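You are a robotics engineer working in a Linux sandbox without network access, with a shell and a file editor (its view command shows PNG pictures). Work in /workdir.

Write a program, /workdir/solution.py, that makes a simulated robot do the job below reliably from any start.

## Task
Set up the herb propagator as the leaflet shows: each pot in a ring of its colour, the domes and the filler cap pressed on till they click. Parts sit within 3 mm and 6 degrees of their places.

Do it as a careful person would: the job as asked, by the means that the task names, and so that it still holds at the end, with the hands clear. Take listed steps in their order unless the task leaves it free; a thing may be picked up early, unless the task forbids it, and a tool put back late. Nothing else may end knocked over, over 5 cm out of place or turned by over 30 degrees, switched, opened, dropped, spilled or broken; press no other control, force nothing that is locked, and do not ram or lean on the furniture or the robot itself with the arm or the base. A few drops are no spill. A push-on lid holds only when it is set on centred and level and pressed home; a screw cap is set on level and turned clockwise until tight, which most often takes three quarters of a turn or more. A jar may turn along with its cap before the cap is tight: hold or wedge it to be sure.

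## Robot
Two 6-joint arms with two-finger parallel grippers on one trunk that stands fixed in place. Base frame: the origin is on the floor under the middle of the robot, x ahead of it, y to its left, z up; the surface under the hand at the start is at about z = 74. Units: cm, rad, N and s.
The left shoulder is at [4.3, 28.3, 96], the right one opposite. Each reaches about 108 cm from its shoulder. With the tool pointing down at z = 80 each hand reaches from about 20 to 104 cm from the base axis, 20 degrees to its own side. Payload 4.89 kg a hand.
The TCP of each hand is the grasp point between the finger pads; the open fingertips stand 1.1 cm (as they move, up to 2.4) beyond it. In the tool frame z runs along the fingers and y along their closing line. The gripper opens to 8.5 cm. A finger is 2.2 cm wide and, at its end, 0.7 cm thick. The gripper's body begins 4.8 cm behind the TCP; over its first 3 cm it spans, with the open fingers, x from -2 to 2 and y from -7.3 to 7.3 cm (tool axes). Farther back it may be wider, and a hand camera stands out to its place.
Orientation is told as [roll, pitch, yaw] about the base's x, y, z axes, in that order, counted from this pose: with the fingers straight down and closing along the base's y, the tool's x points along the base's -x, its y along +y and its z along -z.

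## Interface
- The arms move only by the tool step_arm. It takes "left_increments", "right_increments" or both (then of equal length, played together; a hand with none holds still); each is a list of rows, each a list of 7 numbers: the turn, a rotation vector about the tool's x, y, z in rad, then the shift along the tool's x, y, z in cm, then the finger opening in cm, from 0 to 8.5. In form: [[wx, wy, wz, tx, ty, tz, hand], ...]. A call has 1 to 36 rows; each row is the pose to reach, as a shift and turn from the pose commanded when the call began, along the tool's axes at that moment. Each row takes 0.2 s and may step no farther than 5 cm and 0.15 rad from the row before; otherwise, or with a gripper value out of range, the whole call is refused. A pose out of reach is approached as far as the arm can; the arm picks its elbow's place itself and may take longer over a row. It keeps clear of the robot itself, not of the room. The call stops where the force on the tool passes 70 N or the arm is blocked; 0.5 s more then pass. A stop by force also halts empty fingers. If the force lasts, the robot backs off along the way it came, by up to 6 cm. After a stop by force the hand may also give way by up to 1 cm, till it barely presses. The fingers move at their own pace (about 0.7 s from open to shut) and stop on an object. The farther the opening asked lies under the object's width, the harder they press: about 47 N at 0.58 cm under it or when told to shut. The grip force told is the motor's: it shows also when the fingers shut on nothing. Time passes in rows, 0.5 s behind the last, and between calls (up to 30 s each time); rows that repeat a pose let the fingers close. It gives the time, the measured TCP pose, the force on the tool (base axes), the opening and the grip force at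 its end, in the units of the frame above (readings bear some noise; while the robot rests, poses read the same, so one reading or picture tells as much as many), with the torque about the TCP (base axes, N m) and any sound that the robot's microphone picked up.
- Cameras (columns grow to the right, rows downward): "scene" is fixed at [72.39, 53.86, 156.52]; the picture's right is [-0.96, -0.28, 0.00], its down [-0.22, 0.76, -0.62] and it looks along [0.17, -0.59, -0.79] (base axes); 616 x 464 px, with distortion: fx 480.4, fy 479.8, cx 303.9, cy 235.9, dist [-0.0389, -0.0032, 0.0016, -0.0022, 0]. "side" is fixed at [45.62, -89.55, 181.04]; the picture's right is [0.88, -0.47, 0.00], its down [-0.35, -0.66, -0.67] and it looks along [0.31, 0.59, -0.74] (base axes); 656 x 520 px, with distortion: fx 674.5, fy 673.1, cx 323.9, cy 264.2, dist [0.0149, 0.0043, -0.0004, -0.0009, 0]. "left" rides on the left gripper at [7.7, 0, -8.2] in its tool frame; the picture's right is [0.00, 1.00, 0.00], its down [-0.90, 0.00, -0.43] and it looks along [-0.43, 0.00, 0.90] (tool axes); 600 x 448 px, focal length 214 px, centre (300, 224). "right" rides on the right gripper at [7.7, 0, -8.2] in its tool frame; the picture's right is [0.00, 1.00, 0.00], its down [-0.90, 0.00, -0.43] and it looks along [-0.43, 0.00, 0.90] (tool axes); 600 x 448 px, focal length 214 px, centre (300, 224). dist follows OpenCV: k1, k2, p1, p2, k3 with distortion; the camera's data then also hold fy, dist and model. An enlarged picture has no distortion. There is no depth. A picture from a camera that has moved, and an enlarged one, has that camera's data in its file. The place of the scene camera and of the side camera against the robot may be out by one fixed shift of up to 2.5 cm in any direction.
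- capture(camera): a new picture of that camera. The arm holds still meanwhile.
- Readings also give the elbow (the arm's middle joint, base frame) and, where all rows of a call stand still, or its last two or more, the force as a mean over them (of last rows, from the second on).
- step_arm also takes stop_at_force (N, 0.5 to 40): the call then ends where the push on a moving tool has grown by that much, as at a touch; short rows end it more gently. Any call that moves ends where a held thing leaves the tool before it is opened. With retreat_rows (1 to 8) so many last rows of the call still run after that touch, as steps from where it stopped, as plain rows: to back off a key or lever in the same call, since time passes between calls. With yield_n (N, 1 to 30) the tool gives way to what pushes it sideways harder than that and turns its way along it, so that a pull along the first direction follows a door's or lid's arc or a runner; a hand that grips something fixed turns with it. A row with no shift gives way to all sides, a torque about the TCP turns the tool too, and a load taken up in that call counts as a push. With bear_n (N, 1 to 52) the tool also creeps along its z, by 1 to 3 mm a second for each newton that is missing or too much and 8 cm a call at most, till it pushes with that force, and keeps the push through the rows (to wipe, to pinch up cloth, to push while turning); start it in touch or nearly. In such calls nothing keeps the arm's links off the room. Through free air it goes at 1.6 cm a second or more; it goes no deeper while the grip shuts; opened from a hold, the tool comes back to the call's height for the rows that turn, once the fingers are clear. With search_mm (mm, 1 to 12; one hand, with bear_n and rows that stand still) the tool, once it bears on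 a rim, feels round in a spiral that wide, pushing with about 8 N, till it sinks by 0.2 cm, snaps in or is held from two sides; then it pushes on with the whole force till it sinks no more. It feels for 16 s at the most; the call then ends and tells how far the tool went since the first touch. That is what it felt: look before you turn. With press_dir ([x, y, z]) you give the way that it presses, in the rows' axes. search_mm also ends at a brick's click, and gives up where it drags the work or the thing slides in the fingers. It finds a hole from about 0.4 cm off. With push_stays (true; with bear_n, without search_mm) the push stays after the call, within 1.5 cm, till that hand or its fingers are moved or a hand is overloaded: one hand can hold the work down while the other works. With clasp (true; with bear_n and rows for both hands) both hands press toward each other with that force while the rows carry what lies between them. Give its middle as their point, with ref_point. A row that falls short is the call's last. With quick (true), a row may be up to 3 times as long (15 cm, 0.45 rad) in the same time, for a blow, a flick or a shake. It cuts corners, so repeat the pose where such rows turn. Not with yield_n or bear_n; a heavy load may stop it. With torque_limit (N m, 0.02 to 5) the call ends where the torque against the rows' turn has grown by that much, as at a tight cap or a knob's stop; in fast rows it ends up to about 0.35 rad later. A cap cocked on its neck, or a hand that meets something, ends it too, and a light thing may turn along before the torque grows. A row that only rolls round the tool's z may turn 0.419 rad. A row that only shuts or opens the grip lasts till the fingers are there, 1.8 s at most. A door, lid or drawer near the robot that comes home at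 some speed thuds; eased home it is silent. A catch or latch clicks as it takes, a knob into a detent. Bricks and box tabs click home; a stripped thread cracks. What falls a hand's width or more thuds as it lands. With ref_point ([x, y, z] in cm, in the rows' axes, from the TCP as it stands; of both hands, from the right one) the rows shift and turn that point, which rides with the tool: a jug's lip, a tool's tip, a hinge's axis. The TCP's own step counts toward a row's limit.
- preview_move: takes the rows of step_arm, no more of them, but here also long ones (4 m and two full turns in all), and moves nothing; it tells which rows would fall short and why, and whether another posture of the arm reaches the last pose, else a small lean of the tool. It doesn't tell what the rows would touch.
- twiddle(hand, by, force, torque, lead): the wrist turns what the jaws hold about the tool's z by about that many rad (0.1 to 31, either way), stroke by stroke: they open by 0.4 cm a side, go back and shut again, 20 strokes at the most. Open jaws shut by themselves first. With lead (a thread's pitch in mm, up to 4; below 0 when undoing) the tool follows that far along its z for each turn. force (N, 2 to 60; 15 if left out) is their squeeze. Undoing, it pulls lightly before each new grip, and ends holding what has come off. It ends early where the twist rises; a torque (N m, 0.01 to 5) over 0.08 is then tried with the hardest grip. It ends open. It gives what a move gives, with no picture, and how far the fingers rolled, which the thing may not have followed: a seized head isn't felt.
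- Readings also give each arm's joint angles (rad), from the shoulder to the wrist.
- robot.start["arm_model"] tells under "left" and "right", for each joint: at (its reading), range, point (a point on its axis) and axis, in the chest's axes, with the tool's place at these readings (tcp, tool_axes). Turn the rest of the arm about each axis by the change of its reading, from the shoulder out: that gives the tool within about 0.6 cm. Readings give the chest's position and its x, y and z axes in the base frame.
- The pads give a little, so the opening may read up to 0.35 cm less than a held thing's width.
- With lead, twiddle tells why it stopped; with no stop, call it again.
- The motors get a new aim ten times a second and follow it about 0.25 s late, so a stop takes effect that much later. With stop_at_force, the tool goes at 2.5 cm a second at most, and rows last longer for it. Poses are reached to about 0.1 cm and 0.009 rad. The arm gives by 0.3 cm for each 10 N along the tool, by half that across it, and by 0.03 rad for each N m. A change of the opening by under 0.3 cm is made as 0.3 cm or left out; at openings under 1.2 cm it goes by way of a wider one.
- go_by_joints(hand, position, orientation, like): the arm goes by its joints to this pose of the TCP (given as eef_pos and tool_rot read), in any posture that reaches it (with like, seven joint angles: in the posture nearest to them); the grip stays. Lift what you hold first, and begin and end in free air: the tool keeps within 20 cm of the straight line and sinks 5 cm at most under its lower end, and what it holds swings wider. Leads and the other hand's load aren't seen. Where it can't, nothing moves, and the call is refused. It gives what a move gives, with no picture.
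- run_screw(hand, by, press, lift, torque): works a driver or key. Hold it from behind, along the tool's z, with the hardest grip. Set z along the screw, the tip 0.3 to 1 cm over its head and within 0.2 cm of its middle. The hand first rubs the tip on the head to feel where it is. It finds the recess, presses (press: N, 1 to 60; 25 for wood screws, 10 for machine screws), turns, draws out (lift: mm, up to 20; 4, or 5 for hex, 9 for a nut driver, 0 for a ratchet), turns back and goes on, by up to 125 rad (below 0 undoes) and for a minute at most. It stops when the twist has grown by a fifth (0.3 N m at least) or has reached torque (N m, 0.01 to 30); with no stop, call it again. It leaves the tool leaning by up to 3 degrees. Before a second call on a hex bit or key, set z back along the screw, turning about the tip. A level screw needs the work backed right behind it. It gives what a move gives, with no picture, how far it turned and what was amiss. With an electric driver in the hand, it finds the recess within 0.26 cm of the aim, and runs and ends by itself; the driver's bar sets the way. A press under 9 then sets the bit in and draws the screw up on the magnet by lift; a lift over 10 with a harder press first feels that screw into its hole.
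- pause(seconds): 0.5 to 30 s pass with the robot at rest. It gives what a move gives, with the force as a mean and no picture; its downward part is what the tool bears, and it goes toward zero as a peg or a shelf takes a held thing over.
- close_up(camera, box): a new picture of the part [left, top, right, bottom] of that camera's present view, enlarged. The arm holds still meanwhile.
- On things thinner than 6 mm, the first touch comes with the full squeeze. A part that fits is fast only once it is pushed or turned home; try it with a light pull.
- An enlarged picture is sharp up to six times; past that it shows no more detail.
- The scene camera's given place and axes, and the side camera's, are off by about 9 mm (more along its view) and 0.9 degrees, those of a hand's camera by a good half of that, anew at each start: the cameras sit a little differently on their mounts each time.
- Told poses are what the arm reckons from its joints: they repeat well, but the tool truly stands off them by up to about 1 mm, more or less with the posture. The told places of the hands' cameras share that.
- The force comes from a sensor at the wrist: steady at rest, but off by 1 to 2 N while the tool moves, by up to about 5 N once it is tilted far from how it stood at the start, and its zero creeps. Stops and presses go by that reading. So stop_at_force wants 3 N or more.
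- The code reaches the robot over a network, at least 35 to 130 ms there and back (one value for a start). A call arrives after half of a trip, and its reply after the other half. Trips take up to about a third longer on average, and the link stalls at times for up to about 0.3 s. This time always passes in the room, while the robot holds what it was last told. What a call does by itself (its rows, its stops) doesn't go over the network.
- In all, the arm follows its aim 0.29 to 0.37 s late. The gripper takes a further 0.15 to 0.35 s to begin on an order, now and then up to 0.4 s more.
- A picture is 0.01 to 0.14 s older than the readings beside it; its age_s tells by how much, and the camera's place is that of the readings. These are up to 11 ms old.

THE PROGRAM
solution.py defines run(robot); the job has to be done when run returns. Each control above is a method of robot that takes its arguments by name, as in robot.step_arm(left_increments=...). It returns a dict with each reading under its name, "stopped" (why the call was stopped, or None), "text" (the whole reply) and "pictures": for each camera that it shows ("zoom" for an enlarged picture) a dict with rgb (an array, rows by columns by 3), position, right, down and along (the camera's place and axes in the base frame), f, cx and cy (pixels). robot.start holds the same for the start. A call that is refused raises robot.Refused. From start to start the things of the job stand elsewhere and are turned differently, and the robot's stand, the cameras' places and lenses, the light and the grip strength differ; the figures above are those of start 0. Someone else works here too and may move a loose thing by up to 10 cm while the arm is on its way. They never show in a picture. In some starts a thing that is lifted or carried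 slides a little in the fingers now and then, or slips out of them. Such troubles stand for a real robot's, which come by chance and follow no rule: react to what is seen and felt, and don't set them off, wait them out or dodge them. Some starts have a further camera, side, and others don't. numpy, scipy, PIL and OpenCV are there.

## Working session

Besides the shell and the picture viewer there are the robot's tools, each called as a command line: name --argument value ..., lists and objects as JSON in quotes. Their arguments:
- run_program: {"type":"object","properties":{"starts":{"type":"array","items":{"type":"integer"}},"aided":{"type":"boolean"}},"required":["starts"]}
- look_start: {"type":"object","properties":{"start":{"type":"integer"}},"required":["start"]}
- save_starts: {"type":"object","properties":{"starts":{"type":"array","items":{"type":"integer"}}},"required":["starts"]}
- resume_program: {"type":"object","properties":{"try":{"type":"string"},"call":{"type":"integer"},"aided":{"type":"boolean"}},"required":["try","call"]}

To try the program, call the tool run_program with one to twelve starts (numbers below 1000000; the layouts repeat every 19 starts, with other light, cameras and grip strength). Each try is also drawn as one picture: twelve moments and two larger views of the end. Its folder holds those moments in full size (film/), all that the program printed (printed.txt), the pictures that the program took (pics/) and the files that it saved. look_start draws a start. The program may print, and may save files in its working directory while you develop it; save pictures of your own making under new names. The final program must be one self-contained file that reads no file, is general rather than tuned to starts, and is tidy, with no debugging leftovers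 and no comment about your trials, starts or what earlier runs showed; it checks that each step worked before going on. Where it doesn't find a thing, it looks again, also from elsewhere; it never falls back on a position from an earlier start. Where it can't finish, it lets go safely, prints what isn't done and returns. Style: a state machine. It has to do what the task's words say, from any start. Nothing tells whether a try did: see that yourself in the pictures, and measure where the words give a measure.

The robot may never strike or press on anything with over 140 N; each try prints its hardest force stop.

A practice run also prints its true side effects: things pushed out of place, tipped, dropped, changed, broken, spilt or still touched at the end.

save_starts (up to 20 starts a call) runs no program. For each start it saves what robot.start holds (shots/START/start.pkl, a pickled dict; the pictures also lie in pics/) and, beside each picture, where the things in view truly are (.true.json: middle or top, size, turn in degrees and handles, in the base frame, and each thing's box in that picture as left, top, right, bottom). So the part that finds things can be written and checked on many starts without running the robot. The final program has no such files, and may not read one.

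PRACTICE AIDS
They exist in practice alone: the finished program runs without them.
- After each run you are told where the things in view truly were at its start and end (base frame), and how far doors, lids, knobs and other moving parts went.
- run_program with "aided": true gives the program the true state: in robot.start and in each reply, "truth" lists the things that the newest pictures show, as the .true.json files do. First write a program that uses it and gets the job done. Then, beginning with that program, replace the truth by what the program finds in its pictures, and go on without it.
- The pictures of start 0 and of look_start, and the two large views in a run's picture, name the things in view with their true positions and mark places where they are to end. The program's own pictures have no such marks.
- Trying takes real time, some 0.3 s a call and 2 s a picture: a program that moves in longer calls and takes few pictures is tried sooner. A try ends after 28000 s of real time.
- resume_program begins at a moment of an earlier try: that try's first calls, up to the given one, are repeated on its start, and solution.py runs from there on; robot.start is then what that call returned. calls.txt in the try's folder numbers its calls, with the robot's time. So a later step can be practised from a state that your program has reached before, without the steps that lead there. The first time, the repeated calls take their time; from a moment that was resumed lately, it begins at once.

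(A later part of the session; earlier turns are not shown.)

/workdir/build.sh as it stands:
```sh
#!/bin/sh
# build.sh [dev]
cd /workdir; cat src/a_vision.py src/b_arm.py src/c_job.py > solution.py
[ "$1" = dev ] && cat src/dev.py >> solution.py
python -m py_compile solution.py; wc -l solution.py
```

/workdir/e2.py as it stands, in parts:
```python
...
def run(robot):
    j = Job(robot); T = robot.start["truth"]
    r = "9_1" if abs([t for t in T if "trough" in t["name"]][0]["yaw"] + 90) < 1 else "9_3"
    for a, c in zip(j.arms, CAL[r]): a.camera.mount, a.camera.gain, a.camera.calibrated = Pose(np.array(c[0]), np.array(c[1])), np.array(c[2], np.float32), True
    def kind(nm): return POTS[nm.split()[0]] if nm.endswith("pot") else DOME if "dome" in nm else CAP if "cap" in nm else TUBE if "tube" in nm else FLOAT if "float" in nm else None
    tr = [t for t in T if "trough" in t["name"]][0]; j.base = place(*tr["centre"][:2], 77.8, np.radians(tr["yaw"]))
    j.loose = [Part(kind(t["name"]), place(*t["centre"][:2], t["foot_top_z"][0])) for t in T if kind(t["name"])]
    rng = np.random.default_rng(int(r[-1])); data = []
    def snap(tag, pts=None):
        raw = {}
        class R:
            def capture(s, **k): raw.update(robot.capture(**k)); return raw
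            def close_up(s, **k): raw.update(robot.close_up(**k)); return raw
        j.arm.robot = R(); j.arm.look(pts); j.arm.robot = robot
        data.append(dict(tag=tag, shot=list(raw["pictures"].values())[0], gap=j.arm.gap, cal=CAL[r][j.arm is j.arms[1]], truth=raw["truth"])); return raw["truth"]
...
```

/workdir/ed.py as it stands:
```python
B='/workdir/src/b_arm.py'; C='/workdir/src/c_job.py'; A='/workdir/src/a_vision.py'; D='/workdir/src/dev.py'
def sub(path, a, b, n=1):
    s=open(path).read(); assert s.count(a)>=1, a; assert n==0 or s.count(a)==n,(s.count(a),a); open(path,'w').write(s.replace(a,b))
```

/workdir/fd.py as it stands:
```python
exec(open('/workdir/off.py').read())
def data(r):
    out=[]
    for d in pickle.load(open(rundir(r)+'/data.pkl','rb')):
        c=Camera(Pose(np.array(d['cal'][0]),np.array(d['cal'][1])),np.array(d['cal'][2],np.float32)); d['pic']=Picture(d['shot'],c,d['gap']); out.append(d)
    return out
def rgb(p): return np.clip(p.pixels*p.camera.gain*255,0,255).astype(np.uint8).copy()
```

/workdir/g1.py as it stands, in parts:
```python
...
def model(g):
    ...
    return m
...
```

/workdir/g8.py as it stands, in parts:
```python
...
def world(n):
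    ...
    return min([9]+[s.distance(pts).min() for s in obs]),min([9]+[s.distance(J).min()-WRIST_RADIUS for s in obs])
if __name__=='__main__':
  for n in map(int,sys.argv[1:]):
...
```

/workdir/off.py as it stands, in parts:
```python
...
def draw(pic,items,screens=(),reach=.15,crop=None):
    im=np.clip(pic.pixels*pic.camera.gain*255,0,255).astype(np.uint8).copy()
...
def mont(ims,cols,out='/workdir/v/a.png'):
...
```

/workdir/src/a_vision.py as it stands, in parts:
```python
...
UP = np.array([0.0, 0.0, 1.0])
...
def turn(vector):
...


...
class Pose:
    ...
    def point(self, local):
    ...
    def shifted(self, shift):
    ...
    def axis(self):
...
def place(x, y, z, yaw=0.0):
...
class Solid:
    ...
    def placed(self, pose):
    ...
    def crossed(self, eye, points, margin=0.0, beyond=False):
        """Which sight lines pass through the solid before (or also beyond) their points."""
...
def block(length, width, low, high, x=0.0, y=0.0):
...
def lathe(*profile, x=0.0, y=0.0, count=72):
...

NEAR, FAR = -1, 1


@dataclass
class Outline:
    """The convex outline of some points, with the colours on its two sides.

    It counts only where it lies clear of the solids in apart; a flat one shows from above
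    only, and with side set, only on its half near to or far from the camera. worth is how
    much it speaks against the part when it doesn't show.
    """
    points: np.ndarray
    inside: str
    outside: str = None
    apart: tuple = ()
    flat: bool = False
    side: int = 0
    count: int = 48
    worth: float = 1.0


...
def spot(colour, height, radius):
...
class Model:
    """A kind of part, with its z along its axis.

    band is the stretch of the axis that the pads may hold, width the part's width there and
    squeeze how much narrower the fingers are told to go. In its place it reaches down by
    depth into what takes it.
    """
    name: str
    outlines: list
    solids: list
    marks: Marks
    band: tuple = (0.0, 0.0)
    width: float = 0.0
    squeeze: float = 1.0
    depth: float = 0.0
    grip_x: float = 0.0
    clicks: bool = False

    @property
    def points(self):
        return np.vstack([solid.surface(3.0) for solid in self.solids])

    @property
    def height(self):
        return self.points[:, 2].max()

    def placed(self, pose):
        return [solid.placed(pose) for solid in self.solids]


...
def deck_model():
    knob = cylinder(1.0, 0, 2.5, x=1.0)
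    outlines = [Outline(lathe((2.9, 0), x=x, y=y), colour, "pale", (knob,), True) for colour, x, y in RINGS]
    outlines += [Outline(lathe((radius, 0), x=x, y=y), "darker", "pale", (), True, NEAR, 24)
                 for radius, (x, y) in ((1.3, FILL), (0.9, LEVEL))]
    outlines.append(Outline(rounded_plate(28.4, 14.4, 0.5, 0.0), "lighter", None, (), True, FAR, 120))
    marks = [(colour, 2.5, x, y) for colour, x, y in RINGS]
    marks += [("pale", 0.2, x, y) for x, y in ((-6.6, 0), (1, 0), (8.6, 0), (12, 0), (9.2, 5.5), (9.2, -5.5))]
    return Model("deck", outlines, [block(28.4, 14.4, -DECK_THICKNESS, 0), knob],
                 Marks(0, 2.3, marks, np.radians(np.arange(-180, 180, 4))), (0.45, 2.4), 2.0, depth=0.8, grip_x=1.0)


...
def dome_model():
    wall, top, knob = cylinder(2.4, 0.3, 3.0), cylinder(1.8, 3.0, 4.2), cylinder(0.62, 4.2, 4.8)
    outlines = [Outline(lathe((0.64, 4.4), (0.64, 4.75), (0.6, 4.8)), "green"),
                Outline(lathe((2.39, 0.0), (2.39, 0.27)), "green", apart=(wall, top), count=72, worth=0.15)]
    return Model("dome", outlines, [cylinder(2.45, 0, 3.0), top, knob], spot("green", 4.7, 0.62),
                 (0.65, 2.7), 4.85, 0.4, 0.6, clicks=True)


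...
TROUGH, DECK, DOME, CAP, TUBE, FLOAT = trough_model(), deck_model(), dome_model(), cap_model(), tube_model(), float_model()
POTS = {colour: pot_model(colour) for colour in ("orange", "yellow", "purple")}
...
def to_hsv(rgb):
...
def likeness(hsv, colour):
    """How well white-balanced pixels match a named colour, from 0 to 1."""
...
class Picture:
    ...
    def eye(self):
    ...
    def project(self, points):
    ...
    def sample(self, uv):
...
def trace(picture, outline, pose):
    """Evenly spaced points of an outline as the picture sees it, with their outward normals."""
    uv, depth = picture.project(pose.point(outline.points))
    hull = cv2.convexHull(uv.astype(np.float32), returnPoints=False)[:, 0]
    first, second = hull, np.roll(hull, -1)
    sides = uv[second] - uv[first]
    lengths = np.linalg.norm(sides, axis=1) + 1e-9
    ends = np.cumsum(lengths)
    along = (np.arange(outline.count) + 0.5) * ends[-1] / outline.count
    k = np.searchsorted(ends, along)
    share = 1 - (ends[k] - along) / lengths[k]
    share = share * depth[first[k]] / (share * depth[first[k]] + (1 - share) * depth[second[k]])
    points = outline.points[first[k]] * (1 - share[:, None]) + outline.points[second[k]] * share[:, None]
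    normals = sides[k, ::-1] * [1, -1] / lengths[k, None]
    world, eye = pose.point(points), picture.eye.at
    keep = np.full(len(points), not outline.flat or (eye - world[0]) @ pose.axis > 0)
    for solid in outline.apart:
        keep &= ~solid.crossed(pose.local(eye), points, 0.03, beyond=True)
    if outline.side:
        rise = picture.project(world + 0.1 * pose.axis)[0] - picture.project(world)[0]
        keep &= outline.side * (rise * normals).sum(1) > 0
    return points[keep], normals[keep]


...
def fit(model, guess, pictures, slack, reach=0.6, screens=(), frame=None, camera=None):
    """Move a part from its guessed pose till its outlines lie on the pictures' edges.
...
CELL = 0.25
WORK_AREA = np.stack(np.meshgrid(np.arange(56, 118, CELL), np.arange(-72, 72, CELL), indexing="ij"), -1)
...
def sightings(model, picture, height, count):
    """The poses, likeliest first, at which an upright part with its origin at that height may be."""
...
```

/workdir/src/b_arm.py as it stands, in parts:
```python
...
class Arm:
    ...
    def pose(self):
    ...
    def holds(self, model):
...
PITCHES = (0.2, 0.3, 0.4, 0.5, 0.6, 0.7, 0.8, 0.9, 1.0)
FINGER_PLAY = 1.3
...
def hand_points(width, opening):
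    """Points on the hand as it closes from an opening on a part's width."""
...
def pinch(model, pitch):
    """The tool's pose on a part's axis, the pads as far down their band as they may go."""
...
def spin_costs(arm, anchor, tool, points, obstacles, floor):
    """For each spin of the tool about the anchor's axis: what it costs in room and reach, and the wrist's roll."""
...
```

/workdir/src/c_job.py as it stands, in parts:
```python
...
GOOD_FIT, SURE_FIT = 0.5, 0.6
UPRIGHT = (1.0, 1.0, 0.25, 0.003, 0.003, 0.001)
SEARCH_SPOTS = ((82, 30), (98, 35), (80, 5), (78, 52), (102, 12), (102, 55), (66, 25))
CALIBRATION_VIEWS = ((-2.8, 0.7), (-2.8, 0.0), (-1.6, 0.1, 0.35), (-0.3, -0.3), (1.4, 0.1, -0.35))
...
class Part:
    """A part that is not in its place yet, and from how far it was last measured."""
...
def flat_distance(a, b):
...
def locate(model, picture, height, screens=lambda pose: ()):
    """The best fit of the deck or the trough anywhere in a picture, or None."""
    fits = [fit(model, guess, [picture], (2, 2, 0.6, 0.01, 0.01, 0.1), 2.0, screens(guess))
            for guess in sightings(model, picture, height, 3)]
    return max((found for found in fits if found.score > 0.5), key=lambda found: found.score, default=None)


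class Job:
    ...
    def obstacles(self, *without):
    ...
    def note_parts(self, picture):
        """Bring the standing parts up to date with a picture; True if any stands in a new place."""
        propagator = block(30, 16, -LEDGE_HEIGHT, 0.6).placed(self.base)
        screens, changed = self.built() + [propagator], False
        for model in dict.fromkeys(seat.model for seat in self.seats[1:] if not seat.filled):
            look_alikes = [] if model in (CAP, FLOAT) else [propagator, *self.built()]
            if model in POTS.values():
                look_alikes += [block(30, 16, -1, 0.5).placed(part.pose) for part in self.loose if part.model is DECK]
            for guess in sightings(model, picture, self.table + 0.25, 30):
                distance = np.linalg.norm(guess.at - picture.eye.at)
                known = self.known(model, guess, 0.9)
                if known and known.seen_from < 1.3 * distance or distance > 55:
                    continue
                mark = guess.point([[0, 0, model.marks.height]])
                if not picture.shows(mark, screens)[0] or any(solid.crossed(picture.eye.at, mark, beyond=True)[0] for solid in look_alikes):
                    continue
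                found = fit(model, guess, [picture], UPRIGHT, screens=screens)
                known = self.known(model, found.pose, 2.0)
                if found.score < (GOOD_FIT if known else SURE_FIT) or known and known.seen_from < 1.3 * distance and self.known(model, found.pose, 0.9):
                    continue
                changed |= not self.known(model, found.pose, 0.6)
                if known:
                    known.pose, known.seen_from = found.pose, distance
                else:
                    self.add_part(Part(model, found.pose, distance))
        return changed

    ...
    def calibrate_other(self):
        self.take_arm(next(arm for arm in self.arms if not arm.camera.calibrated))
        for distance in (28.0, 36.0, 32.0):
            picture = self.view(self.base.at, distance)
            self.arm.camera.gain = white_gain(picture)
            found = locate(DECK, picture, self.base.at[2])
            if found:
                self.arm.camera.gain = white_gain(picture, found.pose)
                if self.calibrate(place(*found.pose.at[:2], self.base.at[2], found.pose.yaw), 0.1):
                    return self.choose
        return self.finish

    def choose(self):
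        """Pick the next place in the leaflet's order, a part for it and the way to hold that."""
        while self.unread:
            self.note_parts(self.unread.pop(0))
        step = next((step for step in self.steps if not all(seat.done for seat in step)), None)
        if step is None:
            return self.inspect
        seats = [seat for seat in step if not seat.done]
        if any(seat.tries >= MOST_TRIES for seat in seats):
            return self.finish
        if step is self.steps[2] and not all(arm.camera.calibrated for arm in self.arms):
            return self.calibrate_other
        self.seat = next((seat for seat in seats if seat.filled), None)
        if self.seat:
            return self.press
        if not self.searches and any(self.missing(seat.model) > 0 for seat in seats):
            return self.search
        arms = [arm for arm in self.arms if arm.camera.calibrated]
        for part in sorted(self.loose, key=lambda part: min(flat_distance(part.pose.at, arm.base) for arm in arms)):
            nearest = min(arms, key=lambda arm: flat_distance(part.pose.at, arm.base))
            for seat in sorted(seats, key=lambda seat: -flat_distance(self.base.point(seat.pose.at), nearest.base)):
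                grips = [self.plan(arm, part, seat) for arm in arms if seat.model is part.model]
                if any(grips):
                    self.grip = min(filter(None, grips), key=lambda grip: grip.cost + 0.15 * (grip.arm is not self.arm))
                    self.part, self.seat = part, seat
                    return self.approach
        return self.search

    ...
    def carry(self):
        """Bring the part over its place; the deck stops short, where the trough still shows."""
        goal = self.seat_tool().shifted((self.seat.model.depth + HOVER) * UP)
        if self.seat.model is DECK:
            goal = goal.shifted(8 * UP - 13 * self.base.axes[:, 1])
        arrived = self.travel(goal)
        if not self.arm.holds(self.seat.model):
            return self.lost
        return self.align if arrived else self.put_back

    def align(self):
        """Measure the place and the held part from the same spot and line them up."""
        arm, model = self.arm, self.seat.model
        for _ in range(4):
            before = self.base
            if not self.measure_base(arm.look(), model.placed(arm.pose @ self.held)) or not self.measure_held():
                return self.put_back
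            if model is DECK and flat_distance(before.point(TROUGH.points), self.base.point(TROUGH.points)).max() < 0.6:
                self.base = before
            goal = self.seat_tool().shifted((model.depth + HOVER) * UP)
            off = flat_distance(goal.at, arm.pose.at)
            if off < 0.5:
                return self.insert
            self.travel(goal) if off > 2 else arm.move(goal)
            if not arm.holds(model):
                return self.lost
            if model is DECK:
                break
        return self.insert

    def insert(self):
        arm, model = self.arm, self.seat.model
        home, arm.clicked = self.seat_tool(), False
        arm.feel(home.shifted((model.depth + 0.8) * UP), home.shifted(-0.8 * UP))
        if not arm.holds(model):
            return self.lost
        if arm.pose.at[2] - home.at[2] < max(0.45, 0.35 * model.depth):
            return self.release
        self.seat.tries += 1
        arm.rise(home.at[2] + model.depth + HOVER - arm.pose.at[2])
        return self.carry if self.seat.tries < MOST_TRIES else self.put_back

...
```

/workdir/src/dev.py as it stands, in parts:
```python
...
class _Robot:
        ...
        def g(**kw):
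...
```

View /workdir/v/a.png

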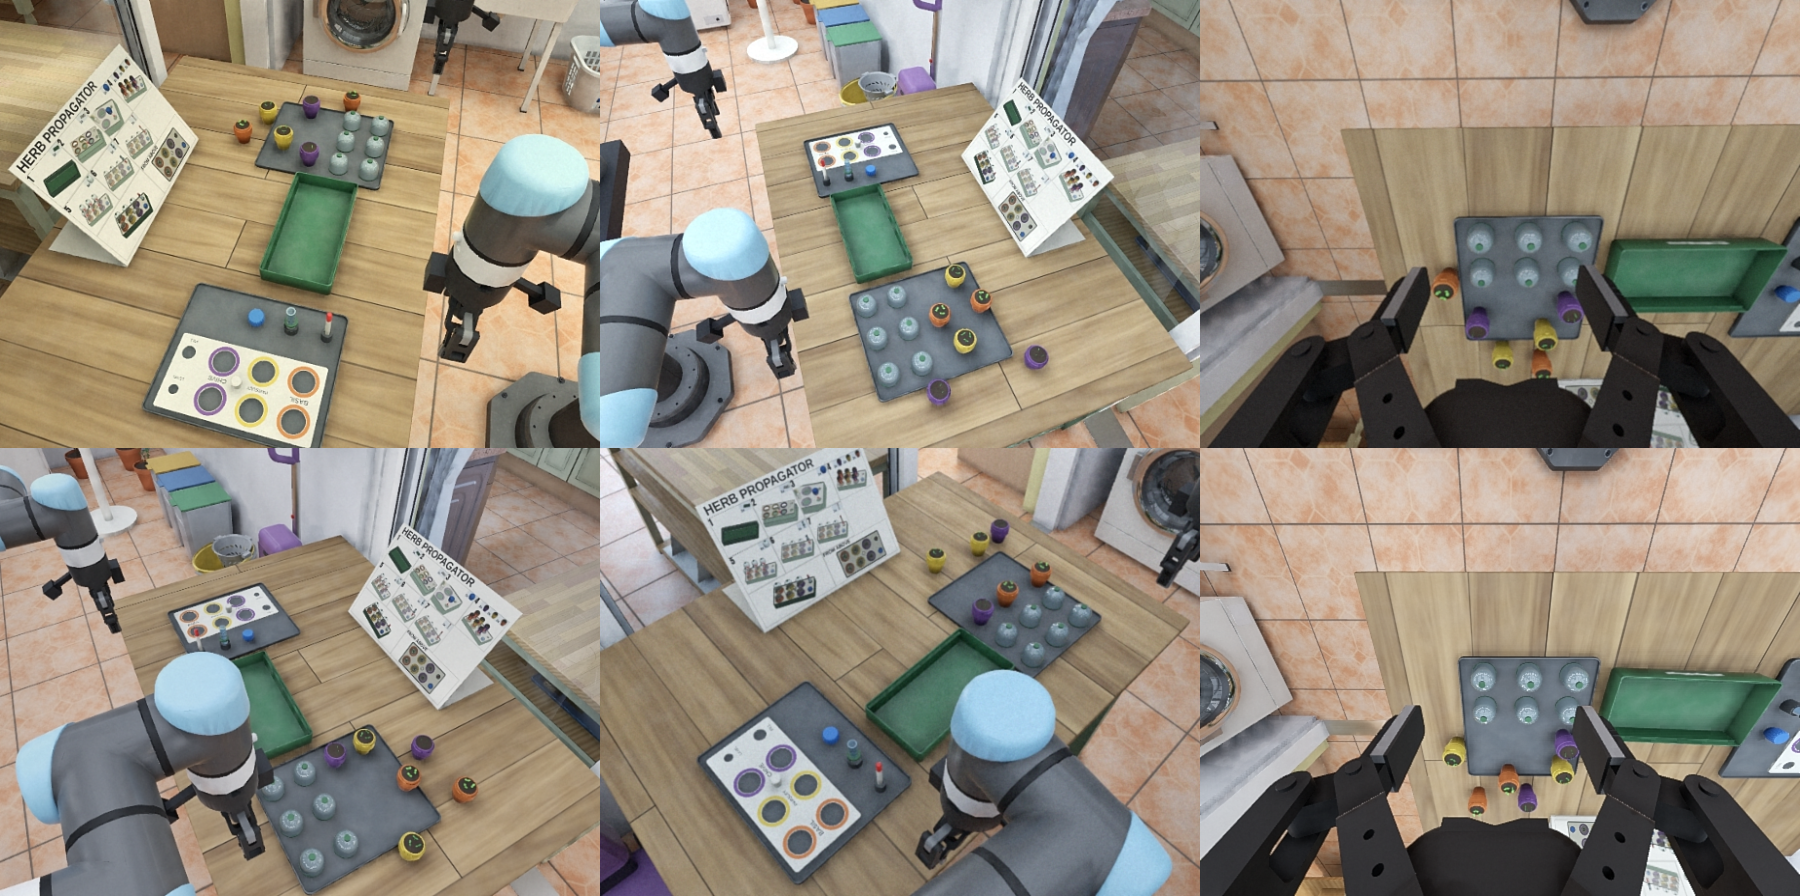

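```bash
cd /workdir
cat > /tmp/p1.py <<'E'
from ed import *
# 1 domes are let go just above home
sub(A,"""    squeeze how much narrower the fingers are told to go. In its place it reaches down by
    depth into what takes it.
""","""    squeeze how much narrower the fingers are told to go. In its place it reaches down by
    depth into what takes it; it is lowered till it touches or is only shy above home.
""")
sub(A,"""    clicks: bool = False

    @property
    def points""","""    clicks: bool = False
    shy: float = -0.8

    @property
    def points""")
sub(A,"(0.65, 2.7), 4.85, 0.4, 0.6, clicks=True)","(0.65, 2.7), 4.85, 0.4, 0.6, clicks=True, shy=0.45)")
sub(C,"home.shifted(-0.8 * UP))\n        if not arm.holds(model):","home.shifted(model.shy * UP))\n        if not arm.holds(model):")
sub(C,"< max(0.45, 0.35 * model.depth):","< max(0.45, 0.35 * model.depth, model.shy + 0.2):")
# 2 second camera
sub(C,"""            found = locate(DECK, picture, self.base.at[2])
            if found:
""","""            found = fit(DECK, self.base, [picture], (2, 2, 0.6, 0.01, 0.01, 0.1), 2.0)
            if found.score < GOOD_FIT:
                found = locate(DECK, picture, self.base.at[2])
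            if found:
""")
sub(C,"for guess in sightings(model, picture, height, 3)]","for guess in sightings(model, picture, height, 8)]")
sub(C,"if step is self.steps[2] and not all(","if self.deck_is_in and not all(")
# 3 far views don't tell the height
sub(C,"found = fit(model, guess, [picture], UPRIGHT, screens=screens)","found = fit(model, guess, [picture], STANDING, screens=screens)")
sub(C,"SEARCH_SPOTS =","STANDING = (1.0, 1.0, 0.01, 0.003, 0.003, 0.001)\nSEARCH_SPOTS =")
sub(C,"sightings(model, picture, self.table + 0.25, 30)","sightings(model, picture, self.table + 0.3, 30)")
# 4 deck
sub(C,"goal.shifted(8 * UP - 13 * self.base.axes[:, 1])","goal.shifted(14 * UP - 13 * self.base.axes[:, 1])")
sub(C,".max() < 0.6:\n                self.base = before",".max() < 1.2:\n                self.base = before")
E
python /tmp/p1.py 2>&1 || true; PYTHONPATH=. python /tmp/p1.py; ./build.sh dev
cat > g10.py <<'E'
exec(open('g8.py').read().split("if __name__")[0])
for n in range(19):
    j=world(n); out=''; j.loose=[]
    j.seats[0].filled=j.seats[0].target
    for step in j.steps[1:]:
        for s in step:
            for o in step: o.filled=o.target if o is not s else None
            r=''
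            for a in j.arms:
                goal=j.base@s.target
                if s.model in POTS.values(): goal=goal.shifted(.6*UP)
                ok=[p for p in PITCHES if np.isfinite(spin_costs(a,goal,pinch(s.model,p),hand_points(s.model.width,s.model.width+FINGER_PLAY),j.obstacles(s.under),j.floor)[0]).any()]
                r+='%d%d'%(ok[0]*10,min(ok[-1]*10,9)) if ok else '--'
            out+=r+' '
        for o in step: o.filled=o.target
        out+='| '
    print(n,j.base.at[:2],out,flush=True)
E
time python g10.py
```

```text
1397 solution.py
0 [85. -8.] 3424 | 2928 2929 3828 2929 4829 2929 | 2928 2929 3828 2929 4829 2929 | 6929 | 6929 | 
1 [83.  -3.2] 2424 | 2928 2929 2828 2929 2829 2929 | 2928 2929 2828 2929 2829 2929 | 4929 | 4929 | 
2 [82.8  6.9] 2424 | 2949 2929 2838 2929 2829 2929 | 2958 2929 2838 2929 2829 2929 | 2929 | 2929 | 
3 [82.7 -3.4] 2424 | 2928 2929 2828 2929 2829 2929 | 2928 2929 2828 2929 2829 2929 | 4929 | 4929 | 
4 [ 84.8 -13.1] --24 | 2928 2929 3828 2929 5829 3929 | 2928 2929 3828 2929 6829 3929 | --29 | 8929 | 
5 [85. -3.] 2424 | 2938 2929 2828 2929 3829 2929 | 2938 2929 2828 2929 3829 2929 | 4929 | 5929 | 
6 [84.4 -2.9] 2424 | 2938 2929 2828 2929 3829 2929 | 2938 2929 2828 2929 3829 2929 | 4929 | 5929 | 
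7 [83.3 -3.3] 2424 | 2928 2929 2828 2929 2829 2929 | 2928 2929 2828 2929 3829 2929 | 4929 | 4929 | 
8 [85. -3.] 2424 | 2938 2929 2828 2929 3829 2929 | 2938 2929 2828 2929 3829 2929 | 4929 | 5929 | 
9 [85. -3.] 2424 | 2938 2929 2828 2929 3829 2929 | 2938 2929 2828 2929 3829 2929 | 4929 | 5929 | 
10 [85. -8.] 3424 | 2928 2929 3828 2929 4829 2929 | 2928 2929 3828 2929 4829 2929 | 6929 | 6929 | 
11 [82.7 -8.4] 3424 | 2928 2929 2828 2929 3829 2929 | 2928 2929 2828 2929 3829 2929 | 5929 | 5929 | 
12 [85.  7.] 2424 | 2959 2939 2838 2929 2829 2929 | 2968 2939 2838 2929 2829 2929 | 2929 | 3929 | 
13 [83.6 -4. ] 2424 | 2928 2929 2828 2929 3829 2929 | 2928 2929 2828 2929 3829 2929 | 4929 | 5929 | 
14 [85.  2.] 2424 | 2948 2929 2828 2929 2829 2929 | 2948 2929 2828 2929 2829 2929 | 3929 | 4929 | 
15 [85.  2.] 2424 | 2948 2929 2828 2929 2829 2929 | 2948 2929 2828 2929 2829 2929 | 3929 | 4929 | 
16 [85. -3.] 2424 | 2938 2929 2828 2929 3829 2929 | 2938 2929 2828 2929 3829 2929 | 4929 | 5929 | 
17 [83.2  7.1] 2424 | 2949 2929 2838 2929 2829 2929 | 2958 2929 2838 2929 2829 2929 | 2929 | 2929 | 
18 [85.  2.] 2424 | 2948 2929 2828 2929 2829 2929 | 2948 2929 2828 2929 2829 2929 | 3929 | 4929 | Traceback (most recent call last):
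  File "/tmp/p1.py", line 3, in <module>
    sub(A,"""    squeeze how much narrower the fingers are told to go. In its place it reaches down by
    ~~~^^^^^^^^^^^^^^^^^^^^^^^^^^^^^^^^^^^^^^^^^^^^^^^^^^^^^^^^^^^^^^^^^^^^^^^^^^^^^^^^^^^^^^^^^^^^^^^
        depth into what takes it.
        ^^^^^^^^^^^^^^^^^^^^^^^^^
    ""","""    squeeze how much narrower the fingers are told to go. In its place it reaches down by
    ^^^^^^^^^^^^^^^^^^^^^^^^^^^^^^^^^^^^^^^^^^^^^^^^^^^^^^^^^^^^^^^^^^^^^^^^^^^^^^^^^^^^^^^^^^^^^^^^
        depth into what takes it; it is lowered till it touches or is only shy above home.
        ^^^^^^^^^^^^^^^^^^^^^^^^^^^^^^^^^^^^^^^^^^^^^^^^^^^^^^^^^^^^^^^^^^^^^^^^^^^^^^^^^^
    """)
    ^^^^
  File "/workdir/ed.py", line 3, in sub
    s=open(path).read(); assert s.count(a)>=1, a; assert n==0 or s.count(a)==n,(s.count(a),a); open(path,'w').write(s.replace(a,b))
                                ^^^^^^^^^^^^^
AssertionError:     squeeze how much narrower the fingers are told to go. In its place it reaches down by
    depth into what takes it.


real	2m19.328s
user	2m18.428s
sys	0m0.315s
```

```bash
cd /workdir && grep -c "shy" src/a_vision.py src/c_job.py; grep -n "< 1.2:\|STANDING\|deck_is_in and not" src/c_job.py
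```

```text
src/a_vision.py:3
src/c_job.py:2
11:STANDING = (1.0, 1.0, 0.01, 0.003, 0.003, 0.001)
133:                found = fit(model, guess, [picture], STANDING, screens=screens)
307:        if self.deck_is_in and not all(arm.camera.calibrated for arm in self.arms):
404:            if model is DECK and flat_distance(before.point(TROUGH.points), self.base.point(TROUGH.points)).max() < 1.2:
```

run_program --starts '[0,4,9,10,1,7]' --aided true

```text
start 0: the program ran to its end; ended at 544 s after 346 calls; force stops 0; side effects: none; picture: runs/018_start0/film.png
truly, at the start (base frame, cm): propagator trough middle [85.0, -8.0, 76.1], turned -90.0 degrees; gauge tube middle [83.0, 15.9, 78.2], turned -89.0 degrees; red-tipped float middle [76.0, 15.8, 79.3], turned -89.0 degrees; pot deck middle [88.3, 29.1, 75.8], turned 1.0 degrees; orange basil pot middle [110.2, -34.0, 76.7], turned -14.0 degrees; orange basil pot middle [85.2, -54.0, 76.7], turned -3.0 degrees; yellow parsley pot middle [106.3, -43.3, 76.7], turned -160.0 degrees; yellow parsley pot middle [99.2, -34.1, 77.1], turned -7.0 degrees; purple chive pot middle [95.5, -48.4, 77.1], turned 31.0 degrees; purple chive pot middle [91.3, -29.9, 77.1], turned -90.0 degrees; clear dome middle [83.7, -29.9, 76.8], turned -90.0 degrees; clear dome middle [83.7, -38.5, 76.8], turned -90.0 degrees; blue filler cap middle [90.0, 16.0, 75.6], turned -89.0 degrees; clear dome middle [83.7, -47.1, 76.8], turned -90.0 degrees; clear dome middle [76.1, -29.9, 76.8], turned -90.0 degrees; clear dome middle [76.1, -38.5, 76.8], turned -90.0 degrees
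truly, at the end (base frame, cm): propagator trough middle [85.0, -8.1, 76.1], turned -90.0 degrees; gauge tube middle [88.5, -20.0, 78.4], turned -114.0 degrees; red-tipped float middle [88.5, -20.1, 79.3], turned -115.0 degrees; pot deck middle [85.0, -8.2, 78.8], turned -90.0 degrees; orange basil pot middle [81.5, 2.2, 77.5], turned 12.0 degrees; orange basil pot middle [88.6, 2.2, 77.5], turned -3.0 degrees; yellow parsley pot middle [81.3, -5.5, 77.5], turned 170.0 degrees; yellow parsley pot middle [88.6, -5.4, 77.5], turned 13.0 degrees; purple chive pot middle [81.4, -13.0, 77.5], turned 51.0 degrees; purple chive pot middle [88.6, -12.9, 77.5], turned -75.0 degrees; clear dome middle [81.4, -13.0, 82.0], turned 144.0 degrees; clear dome middle [81.5, 2.2, 82.0], turned -57.0 degrees; blue filler cap middle [81.4, -20.0, 78.2], turned -70.0 degrees; clear dome middle [81.3, -5.5, 82.0], turned -76.0 degrees; clear dome middle [88.6, -12.9, 82.0], turned -77.0 degrees; clear dome middle [88.6, 2.2, 82.0], turned -41.0 degrees
The propagator is set up.
approach:18 grasp:16 carry:16 align:16 insert:16 check:16 press:7 search:2 inspect:1 sim 544 real 844 calls 346

start 4: the program ran to its end; ended at 526 s after 326 calls; force stops 0; side effects: none; picture: runs/018_start4/film.png
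truly, at the start (base frame, cm): propagator trough middle [84.8, -13.1, 76.1], turned -87.0 degrees; gauge tube middle [83.0, 9.3, 78.2], turned -90.0 degrees; red-tipped float middle [76.0, 9.3, 79.3], turned -90.0 degrees; pot deck middle [88.5, 22.5, 75.8], turned 0.0 degrees; orange basil pot middle [100.2, -38.7, 77.1], turned 169.0 degrees; orange basil pot middle [110.9, -48.0, 76.7], turned 57.0 degrees; yellow parsley pot middle [91.3, -52.1, 77.1], turned -90.0 degrees; yellow parsley pot middle [111.0, -39.2, 76.7], turned -174.0 degrees; purple chive pot middle [84.9, -59.5, 76.7], turned -104.0 degrees; purple chive pot middle [90.9, -44.5, 77.1], turned -140.0 degrees; clear dome middle [83.7, -34.9, 76.8], turned -90.0 degrees; clear dome middle [83.7, -43.5, 76.8], turned -90.0 degrees; blue filler cap middle [90.0, 9.3, 75.6], turned -90.0 degrees; clear dome middle [83.7, -52.1, 76.8], turned -90.0 degrees; clear dome middle [76.1, -34.9, 76.8], turned -90.0 degrees; clear dome middle [76.1, -43.5, 76.8], turned -90.0 degrees
truly, at the end (base frame, cm): propagator trough middle [84.8, -13.1, 76.1], turned -87.0 degrees; gauge tube middle [89.1, -24.6, 78.4], turned -112.0 degrees; red-tipped float middle [89.1, -24.5, 79.3], turned -116.0 degrees; pot deck middle [84.9, -13.1, 78.8], turned -87.0 degrees; orange basil pot middle [87.9, -2.5, 77.5], turned -163.0 degrees; orange basil pot middle [80.7, -2.9, 77.5], turned 43.0 degrees; yellow parsley pot middle [88.4, -10.0, 77.5], turned -112.0 degrees; yellow parsley pot middle [81.1, -10.5, 77.5], turned 150.0 degrees; purple chive pot middle [88.7, -17.7, 77.5], turned -56.0 degrees; purple chive pot middle [81.6, -18.1, 77.5], turned 133.0 degrees; clear dome middle [81.1, -10.5, 82.0],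 turned 20.0 degrees; clear dome middle [80.7, -2.9, 82.0], turned -65.0 degrees; blue filler cap middle [82.0, -25.0, 78.2], turned 163.0 degrees; clear dome middle [81.6, -18.1, 82.0], turned -133.0 degrees; clear dome middle [88.4, -10.0, 82.0], turned -143.0 degrees; clear dome middle [87.9, -2.5, 82.0], turned -58.0 degrees
The propagator is set up.
approach:17 grasp:16 carry:16 align:16 insert:16 check:16 press:7 search:1 inspect:1 sim 526 real 804 calls 326

start 9: the program ran to its end; ended at 563 s after 351 calls; force stops 0; side effects: none; picture: runs/018_start9/film.png
truly, at the start (base frame, cm): propagator trough middle [85.0, -3.0, 76.1], turned -90.0 degrees; gauge tube middle [83.0, 19.3, 78.2], turned -90.0 degrees; red-tipped float middle [76.0, 19.3, 79.3], turned -90.0 degrees; pot deck middle [88.5, 32.5, 75.8], turned 0.0 degrees; orange basil pot middle [112.1, -26.0, 76.7], turned 16.0 degrees; orange basil pot middle [93.7, -32.9, 77.1], turned -121.0 degrees; yellow parsley pot middle [84.5, -51.1, 76.7], turned -146.0 degrees; yellow parsley pot middle [97.8, -24.2, 77.1], turned -90.0 degrees; purple chive pot middle [102.4, -49.4, 76.7], turned 104.0 degrees; purple chive pot middle [90.2, -24.2, 77.1], turned -90.0 degrees; clear dome middle [82.6, -24.2, 76.8], turned -90.0 degrees; clear dome middle [82.6, -32.8, 76.8], turned -90.0 degrees; blue filler cap middle [90.0, 19.3, 75.6], turned -90.0 degrees; clear dome middle [82.6, -41.4, 76.8], turned -90.0 degrees; clear dome middle [75.0, -24.2, 76.8], turned -90.0 degrees; clear dome middle [75.0, -32.8, 76.8], turned -90.0 degrees
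truly, at the end (base frame, cm): propagator trough middle [85.0, -3.0, 76.1], turned -90.0 degrees; gauge tube middle [88.7, -14.7, 78.4], turned -110.0 degrees; red-tipped float middle [88.8, -14.7, 79.3], turned -115.0 degrees; pot deck middle [85.1, -2.9, 78.8], turned -90.0 degrees; orange basil pot middle [81.5, 7.5, 77.5], turned -47.0 degrees; orange basil pot middle [88.6, 7.6, 77.5], turned -91.0 degrees; yellow parsley pot middle [88.7, -0.1, 77.5], turned -120.0 degrees; yellow parsley pot middle [81.4, -0.1, 77.5], turned 11.0 degrees; purple chive pot middle [81.5, -7.7, 77.5], turned 129.0 degrees; purple chive pot middle [88.7, -7.7, 77.5], turned -64.0 degrees; clear dome middle [81.5, -7.7, 82.0], turned -135.0 degrees; clear dome middle [81.4, -0.1, 82.0], turned -100.0 degrees; blue filler cap middle [81.5, -14.7, 78.2], turned -75.0 degrees; clear dome middle [88.7, -7.7, 82.0], turned -69.0 degrees; clear dome middle [81.5, 7.5, 82.0], turned -68.0 degrees; clear dome middle [88.7, -0.1, 82.0], turned -48.0 degrees
The propagator is set up.
approach:17 grasp:16 carry:16 align:16 insert:16 check:16 press:7 search:2 inspect:1 sim 563 real 854 calls 351

start 10: the program ran to its end; ended at 564 s after 343 calls; force stops 0; side effects: none; picture: runs/018_start10/film.png
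truly, at the start (base frame, cm): propagator trough middle [85.0, -8.0, 76.1], turned -90.0 degrees; gauge tube middle [83.0, 14.3, 78.2], turned -90.0 degrees; red-tipped float middle [76.0, 14.3, 79.3], turned -90.0 degrees; pot deck middle [88.5, 27.5, 75.8], turned 0.0 degrees; orange basil pot middle [98.3, -39.2, 77.1], turned -89.0 degrees; orange basil pot middle [101.8, -50.3, 77.1], turned -159.0 degrees; yellow parsley pot middle [91.7, -32.1, 77.1], turned -83.0 degrees; yellow parsley pot middle [98.1, -30.6, 77.1], turned -89.0 degrees; purple chive pot middle [89.3, -54.6, 76.7], turned 10.0 degrees; purple chive pot middle [109.8, -32.6, 76.7], turned -166.0 degrees; clear dome middle [82.9, -30.9, 76.8], turned -89.0 degrees; clear dome middle [83.1, -39.5, 76.8], turned -89.0 degrees; blue filler cap middle [90.0, 14.3, 75.6], turned -90.0 degrees; clear dome middle [83.2, -48.0, 76.8], turned -89.0 degrees; clear dome middle [75.3, -31.0, 76.8], turned -89.0 degrees; clear dome middle [75.5, -39.6, 76.8], turned -89.0 degrees
truly, at the end (base frame, cm): propagator trough middle [85.1, -7.9, 76.1], turned -90.0 degrees; gauge tube middle [88.9, -19.6, 78.4], turned -115.0 degrees; red-tipped float middle [88.9, -19.6, 79.3], turned -115.0 degrees; pot deck middle [85.2, -7.9, 78.8], turned -90.0 degrees; orange basil pot middle [88.8, 2.5, 77.5], turned -63.0 degrees; orange basil pot middle [81.6, 2.5, 77.5], turned -124.0 degrees; yellow parsley pot middle [88.8, -5.1, 77.5], turned -63.0 degrees; yellow parsley pot middle [81.6, -5.0, 77.5], turned 31.0 degrees; purple chive pot middle [88.9, -12.7, 77.5], turned 75.0 degrees; purple chive pot middle [81.7, -12.7, 77.5], turned -156.0 degrees; clear dome middle [81.7, -12.7, 82.0], turned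 -135.0 degrees; clear dome middle [81.6, 2.5, 82.0], turned -72.0 degrees; blue filler cap middle [81.6, -19.7, 78.2], turned -75.0 degrees; clear dome middle [81.6, -5.0, 82.0], turned 37.0 degrees; clear dome middle [88.9, -12.7, 82.0], turned -63.0 degrees; clear dome middle [88.8, 2.5, 82.0], turned -58.0 degrees
The propagator is set up.
approach:17 grasp:16 carry:16 align:16 insert:16 check:16 press:7 search:2 inspect:1 sim 564 real 873 calls 343

start 1: the program ran to its end; ended at 554 s after 349 calls; force stops 0; side effects: none; picture: runs/018_start1/film.png
truly, at the start (base frame, cm): propagator trough middle [83.0, -3.2, 76.1], turned -90.0 degrees; gauge tube middle [83.0, 19.3, 78.2], turned -90.0 degrees; red-tipped float middle [76.0, 19.3, 79.3], turned -90.0 degrees; pot deck middle [88.5, 32.5, 75.8], turned 0.0 degrees; orange basil pot middle [102.0, -33.2, 77.1], turned -27.0 degrees; orange basil pot middle [91.3, -33.5, 77.1], turned -90.0 degrees; yellow parsley pot middle [94.2, -41.1, 77.1], turned -119.0 degrees; yellow parsley pot middle [98.9, -24.9, 77.1], turned -90.0 degrees; purple chive pot middle [107.5, -49.5, 76.7], turned 66.0 degrees; purple chive pot middle [84.6, -49.4, 76.7], turned 55.0 degrees; clear dome middle [83.7, -24.9, 76.8], turned -90.0 degrees; clear dome middle [83.7, -33.5, 76.8], turned -90.0 degrees; blue filler cap middle [90.0, 19.3, 75.6], turned -90.0 degrees; clear dome middle [83.7, -42.1, 76.8], turned -90.0 degrees; clear dome middle [76.1, -24.9, 76.8], turned -90.0 degrees; clear dome middle [76.1, -33.5, 76.8], turned -90.0 degrees
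truly, at the end (base frame, cm): propagator trough middle [83.1, -3.2, 76.1], turned -90.0 degrees; gauge tube middle [86.7, -15.0, 78.4], turned -110.0 degrees; red-tipped float middle [86.7, -14.9, 79.3], turned -115.0 degrees; pot deck middle [83.1, -3.2, 78.8], turned -90.0 degrees; orange basil pot middle [79.5, 7.1, 77.5], turned 3.0 degrees; orange basil pot middle [86.7, 7.2, 77.5], turned -104.0 degrees; yellow parsley pot middle [86.7, -0.4, 77.5], turned -74.0 degrees; yellow parsley pot middle [79.6, -0.4, 77.5], turned -75.0 degrees; purple chive pot middle [79.5, -8.0, 77.5], turned 90.0 degrees; purple chive pot middle [86.7, -8.1, 77.5], turned 144.0 degrees; clear dome middle [79.5, -8.0, 82.0], turned 159.0 degrees; clear dome middle [79.6, -0.4, 82.0], turned -103.0 degrees; blue filler cap middle [79.6, -15.0, 78.2], turned 151.0 degrees; clear dome middle [86.7, -8.1, 82.0], turned -71.0 degrees; clear dome middle [79.5, 7.1, 82.0], turned -69.0 degrees; clear dome middle [86.7, -0.4, 82.0], turned -47.0 degrees
The propagator is set up.
approach:19 grasp:16 carry:16 align:16 insert:16 check:16 press:7 search:2 inspect:1 sim 554 real 856 calls 349

start 7: the program ran to its end; ended at 566 s after 356 calls; force stops 0; side effects: none; picture: runs/018_start7/film.png
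truly, at the start (base frame, cm): propagator trough middle [83.3, -3.3, 76.1], turned -88.0 degrees; gauge tube middle [82.8, 19.9, 78.2], turned -86.0 degrees; red-tipped float middle [75.8, 19.5, 79.3], turned -86.0 degrees; pot deck middle [87.4, 33.4, 75.8], turned 4.0 degrees; orange basil pot middle [108.4, -24.5, 76.7], turned 145.0 degrees; orange basil pot middle [92.5, -35.0, 77.1], turned 1.0 degrees; yellow parsley pot middle [98.1, -49.4, 76.7], turned 126.0 degrees; yellow parsley pot middle [98.9, -24.9, 77.1], turned -90.0 degrees; purple chive pot middle [106.9, -48.8, 76.7], turned -176.0 degrees; purple chive pot middle [91.3, -24.9, 77.1], turned -90.0 degrees; clear dome middle [83.7, -24.9, 76.8], turned -90.0 degrees; clear dome middle [83.7, -33.5, 76.8], turned -90.0 degrees; blue filler cap middle [89.7, 20.4, 75.6], turned -86.0 degrees; clear dome middle [83.7, -42.1, 76.8], turned -90.0 degrees; clear dome middle [76.1, -24.9, 76.8], turned -90.0 degrees; clear dome middle [76.1, -33.5, 76.8], turned -90.0 degrees
truly, at the end (base frame, cm): propagator trough middle [83.4, -3.3, 76.1], turned -88.0 degrees; gauge tube middle [87.5, -15.0, 78.4], turned -110.0 degrees; red-tipped float middle [87.6, -15.0, 79.3], turned -109.0 degrees; pot deck middle [83.5, -3.4, 78.8], turned -88.0 degrees; orange basil pot middle [79.6, 6.9, 77.5], turned 168.0 degrees; orange basil pot middle [86.7, 7.1, 77.5], turned 23.0 degrees; yellow parsley pot middle [87.0, -0.5, 77.5], turned 158.0 degrees; yellow parsley pot middle [79.7, -0.7, 77.5], turned -73.0 degrees; purple chive pot middle [80.1, -8.4, 77.5], turned -148.0 degrees; purple chive pot middle [87.3, -8.0, 77.5], turned -168.0 degrees; clear dome middle [80.1, -8.4, 82.0], turned -99.0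 degrees; clear dome middle [79.7, -0.7, 82.0], turned -82.0 degrees; blue filler cap middle [80.3, -15.3, 78.2], turned 156.0 degrees; clear dome middle [87.3, -8.0, 82.0], turned -67.0 degrees; clear dome middle [79.6, 6.9, 82.0], turned -66.0 degrees; clear dome middle [87.0, -0.5, 82.0], turned -50.0 degrees
The propagator is set up.
approach:20 grasp:16 carry:16 align:16 insert:16 check:16 press:7 search:2 inspect:1 sim 566 real 889 calls 356
```

```bash
cd /workdir && mkdir -p bak/v18 && cp src/*.py bak/v18/ && cat > /tmp/p2.py <<'E'
from ed import *
sub(A,"NEAR, FAR = -1, 1\n","NEAR, FAR = -1, 1\nBELOW, ABOVE = -1, 1\n")
sub(A,"""    It counts only where it lies clear of the solids in apart; a flat one shows from above
    only, and with side set, only on its half near to or far from the camera. worth is how
    much it speaks against the part when it doesn't show.
""","""    It counts only where it lies clear of the solids in apart, with facing set only from above
    or below the part, and with side set only on its half near to or far from the camera. worth
    is how much it speaks against the part when it doesn't show.
""")
sub(A,"    flat: bool = False\n","    facing: int = 0\n")
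sub(A,'"pale", (knob,), True)','"pale", (knob,), ABOVE)')
sub(A,"(), True, NEAR","(), ABOVE, NEAR",2)
sub(A,"(), True, FAR","(), ABOVE, FAR",2)
sub(A,"not outline.flat or (eye - world[0]) @ pose.axis > 0)","outline.facing * (eye - world[0]) @ pose.axis >= 0)")
sub(A,"""(0.6, 4.8)), "green"),
                Outline(lathe((2.39, 0.0), (2.39, 0.27)), "green", apart=(wall, top), count=72, worth=0.15)]""","""(0.6, 4.8)), "green", facing=ABOVE),
                Outline(lathe((2.39, 0.0), (2.39, 0.27)), "green", None, (wall, top), ABOVE, count=72, worth=0.15),
                Outline(lathe((2.39, 0.0), (2.39, 0.27)), "green", facing=BELOW, count=72)]""")
open(A,'a').write('''

def strays(model, picture, points, known):
    """Which points of a grid the picture shows in the part's colour, with no known solid in line."""
    flat = points.reshape(-1, 3)
    uv, depth = picture.project(flat)
    hsv = to_hsv(picture.sample(np.clip(uv, 0, 2000).reshape(len(points), -1, 2)))
    hit = (likeness(hsv, model.colour).ravel() > 0.5) & (depth > 1) & (uv > 0).all(1) & (uv < picture.size).all(1)
    for solid in known:
        hit[hit] = ~solid.crossed(picture.eye.at, flat[hit], 0.4, beyond=True)
    return hit.reshape(points.shape[:-1]).astype(np.float32)


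def stray_spots(model, picture, height, known):
    """Where a fallen part may lie, likeliest first."""
    points = np.dstack([WORK_AREA, np.full(WORK_AREA.shape[:2], height)])
    cover = cv2.GaussianBlur(strays(model, picture, points, known), (0, 0), 1.5 / CELL)
    peaks = np.argwhere((cover > model.least_cover) & (cover == ndimage.maximum_filter(cover, 25)))
    return [points[cell] for cell in sorted(map(tuple, peaks), key=lambda cell: -cover[cell])]


def any_way_up(model, spot, pictures, known, table):
    """The best fit of a round part that lies near a spot in any attitude."""
    span = np.arange(-5, 5, CELL)
    grid = np.stack(np.meshgrid(spot[0] + span, spot[1] + span, table + 5 + span, indexing="ij"), -1)
    votes = np.prod([ndimage.gaussian_filter(strays(model, picture, grid, known), 1.5 / CELL, mode="nearest") + 0.003
                     for picture in pictures], axis=0)
    middle = grid[np.unravel_index(votes.argmax(), votes.shape)]
    fits = []
    for lean in np.radians(np.arange(0, 181, 30)):
        for heading in np.linspace(0, 2 * np.pi, int(1 + 13 * np.sin(lean)), endpoint=False):
            axes = turn(heading * UP) @ turn([0, lean, 0])
            guess = Pose(middle - model.heart * axes[:, 2], axes)
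            if guess.point(model.points)[:, 2].min() > table - 2.0:
                fits.append(fit(model, guess, pictures, (1, 1, 1, 0.3, 0.3, 0.3), 1.5, known))
    return middle, sorted(fits, key=lambda found: -found.score)
''')
sub(A,"""    @property
    def height(self):""","""    @property
    def colour(self):
        return self.outlines[0].inside

    @property
    def height(self):""")
E
PYTHONPATH=. python /tmp/p2.py
cat > h1.py <<'E'
exec(open('/workdir/fd.py').read())
for m,h,c in [(DOME,.5,.03),(CAP,1.4,.15),(TUBE,3.45,.02),(FLOAT,8.9,.03)]+[(p,2.9,.4) for p in POTS.values()]: m.heart,m.least_cover=h,c
MID={"dome":2.4,"filler cap":1.2,"gauge tube":3.8,"float":4.95}
def kind(nm): return POTS[nm.split()[0]] if nm.endswith("pot") else DOME if "dome" in nm else CAP if "cap" in nm else TUBE if "tube" in nm else FLOAT if "float" in nm else None
def known_of(T,t):
    S=[]
    for q in T:
        m=kind(q['name'])
        if 'trough' in q['name']: S.append(block(29.6,15.6,-3.8,.4).placed(place(*q['centre'][:2],77.8,np.radians(q['yaw']))))
        if m and q['tilt']<5 and np.linalg.norm(np.subtract(q['centre'],t['centre']))>1: S+=m.placed(place(*q['centre'][:2],q['foot_top_z'][0]))
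    return S
def cases(r):
    D=data(r); out=[]
    for i,d in enumerate(D):
        if d['tag'].startswith('over') and i+3<len(D)+0 and 't' in D[i+1]: out.append((d,D[i+1:i+4]))
    return out
if __name__=='__main__':
  ims=[]; rng=np.random.default_rng(0)
  for r in sys.argv[1:]:
    for over,V in cases(r):
        t=V[0]['t']; m=kind(t['name']); K=known_of(over['truth'],t); P=[v['pic'] for v in V]; t0=time.time()
        sp=stray_spots(m,over['pic'],76,K)
        mid,F=any_way_up(m,np.array(t['centre'])+rng.normal(size=3),P,K,74); f=F[0]
        other=next((g for g in F if g.pose.axis@f.pose.axis<.9),f)
        print(r,V[0]['tag'],'tilt',t['tilt'],'spots',[round(flat_distance(s,np.array(t['centre'])),1) for s in sp][:6],'| s%.2f lean %.0f'%(f.score,np.degrees(f.pose.lean)),'err',(f.pose.point([0,0,MID.get(m.name,2.7)])-t['centre']).round(2),'vote',(mid-f.pose.point([0,0,m.heart])).round(1),'n',sum(g.pose.axis@f.pose.axis>.99 for g in F),len(F),'next %.2f/%.0f'%(other.score,np.degrees(other.pose.lean)),'%.0fs'%(time.time()-t0),flush=True)
        ims.append(cv2.resize(draw(P[0],[(m,f.pose)],K),(360,269)))
  mont(ims,5)
E
python h1.py 17_1 17_3 | sed 's/np.float64//g'
```

```text
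17_1 0 gauge tube tilt 95 spots [(0.3)] | s0.89 lean 93 err [0.01 0.03 0.07] vote [ 0.  -0.  -1.6] n 2 14 next 0.58/98 1s
17_1 1 float tilt 90 spots [(3.9)] | s0.87 lean 90 err [ 0.11 -0.07 -0.22] vote [ 0.   0.1 -0.3] n 4 34 next 0.47/98 3s
17_1 2 filler cap tilt 59 spots [(0.2)] | s0.94 lean 59 err [0.   0.01 0.07] vote [ 0.4  0.  -2.2] n 3 54 next 0.75/148 4s
17_1 3 dome tilt 145 spots [(33.1), (32.1)] | s0.73 lean 147 err [-0.03 -0.02 -0.05] vote [ 1.7 -0.2 -2.1] n 4 46 next 0.39/102 3s
17_1 5 dome tilt 180 spots [(28.8), (0.2)] | s0.33 lean 56 err [ 1.78 -0.21 -3.06] vote [-3.4  0.3  1.7] n 1 8 next 0.30/25 1s
17_1 6 dome tilt 145 spots [(47.7), (1.4), (15.8)] | s0.35 lean 55 err [ 1.04 -1.6  -1.13] vote [1.9 1.2 0.3] n 1 34 next 0.32/46 2s
17_1 7 dome tilt 180 spots [(22.9), (10.8), (0.3), (7.1), (12.8), (5.9)] | s0.32 lean 47 err [ 0.26 -0.1   1.01] vote [ 1.   0.3 -2.1] n 1 8 next 0.28/45 1sTraceback (most recent call last):
  File "/workdir/h1.py", line 23, in <module>
    mid,F=any_way_up(m,np.array(t['centre'])+rng.normal(size=3),P,K,74); f=F[0]
                                                                           ~^^^
IndexError: list index out of range
```

```bash
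cd /workdir && cat > h2.py <<'E'
exec(open('/workdir/h1.py').read().split("if __name__")[0])
ims=[]
for r in ('17_1','17_3'):
    for over,V in cases(r):
        t=V[0]['t']; m=kind(t['name'])
        if m is not DOME: continue
        print(r,V[0]['tag'],t['centre'],t['tilt'])
        for v in V:
            p=v['pic']; im=rgb(p); L=likeness(to_hsv(p.pixels*p.camera.gain),'green')>.5; im[L]=(255,0,255)
            ims.append(cv2.resize(im[60:390,130:470],(255,248)))
mont(ims,6)
E
python h2.py
```

```text
17_1 3 dome [65.6, -12.7, 76.3] 145
17_1 5 dome [66.6, -40.3, 76.4] 180
17_1 6 dome [79.7, -30.4, 76.7] 145
17_1 7 dome [68.3, -34.5, 76.4] 180
17_3 3 dome [42.7, -46.8, 2.3] 145
17_3 4 dome [87.0, -29.2, 76.7] 145
17_3 5 dome [78.7, -52.5, 76.3] 145
17_3 6 dome [77.9, -29.7, 76.7] 145
17_3 7 dome [77.9, -29.8, 76.7] 144
```

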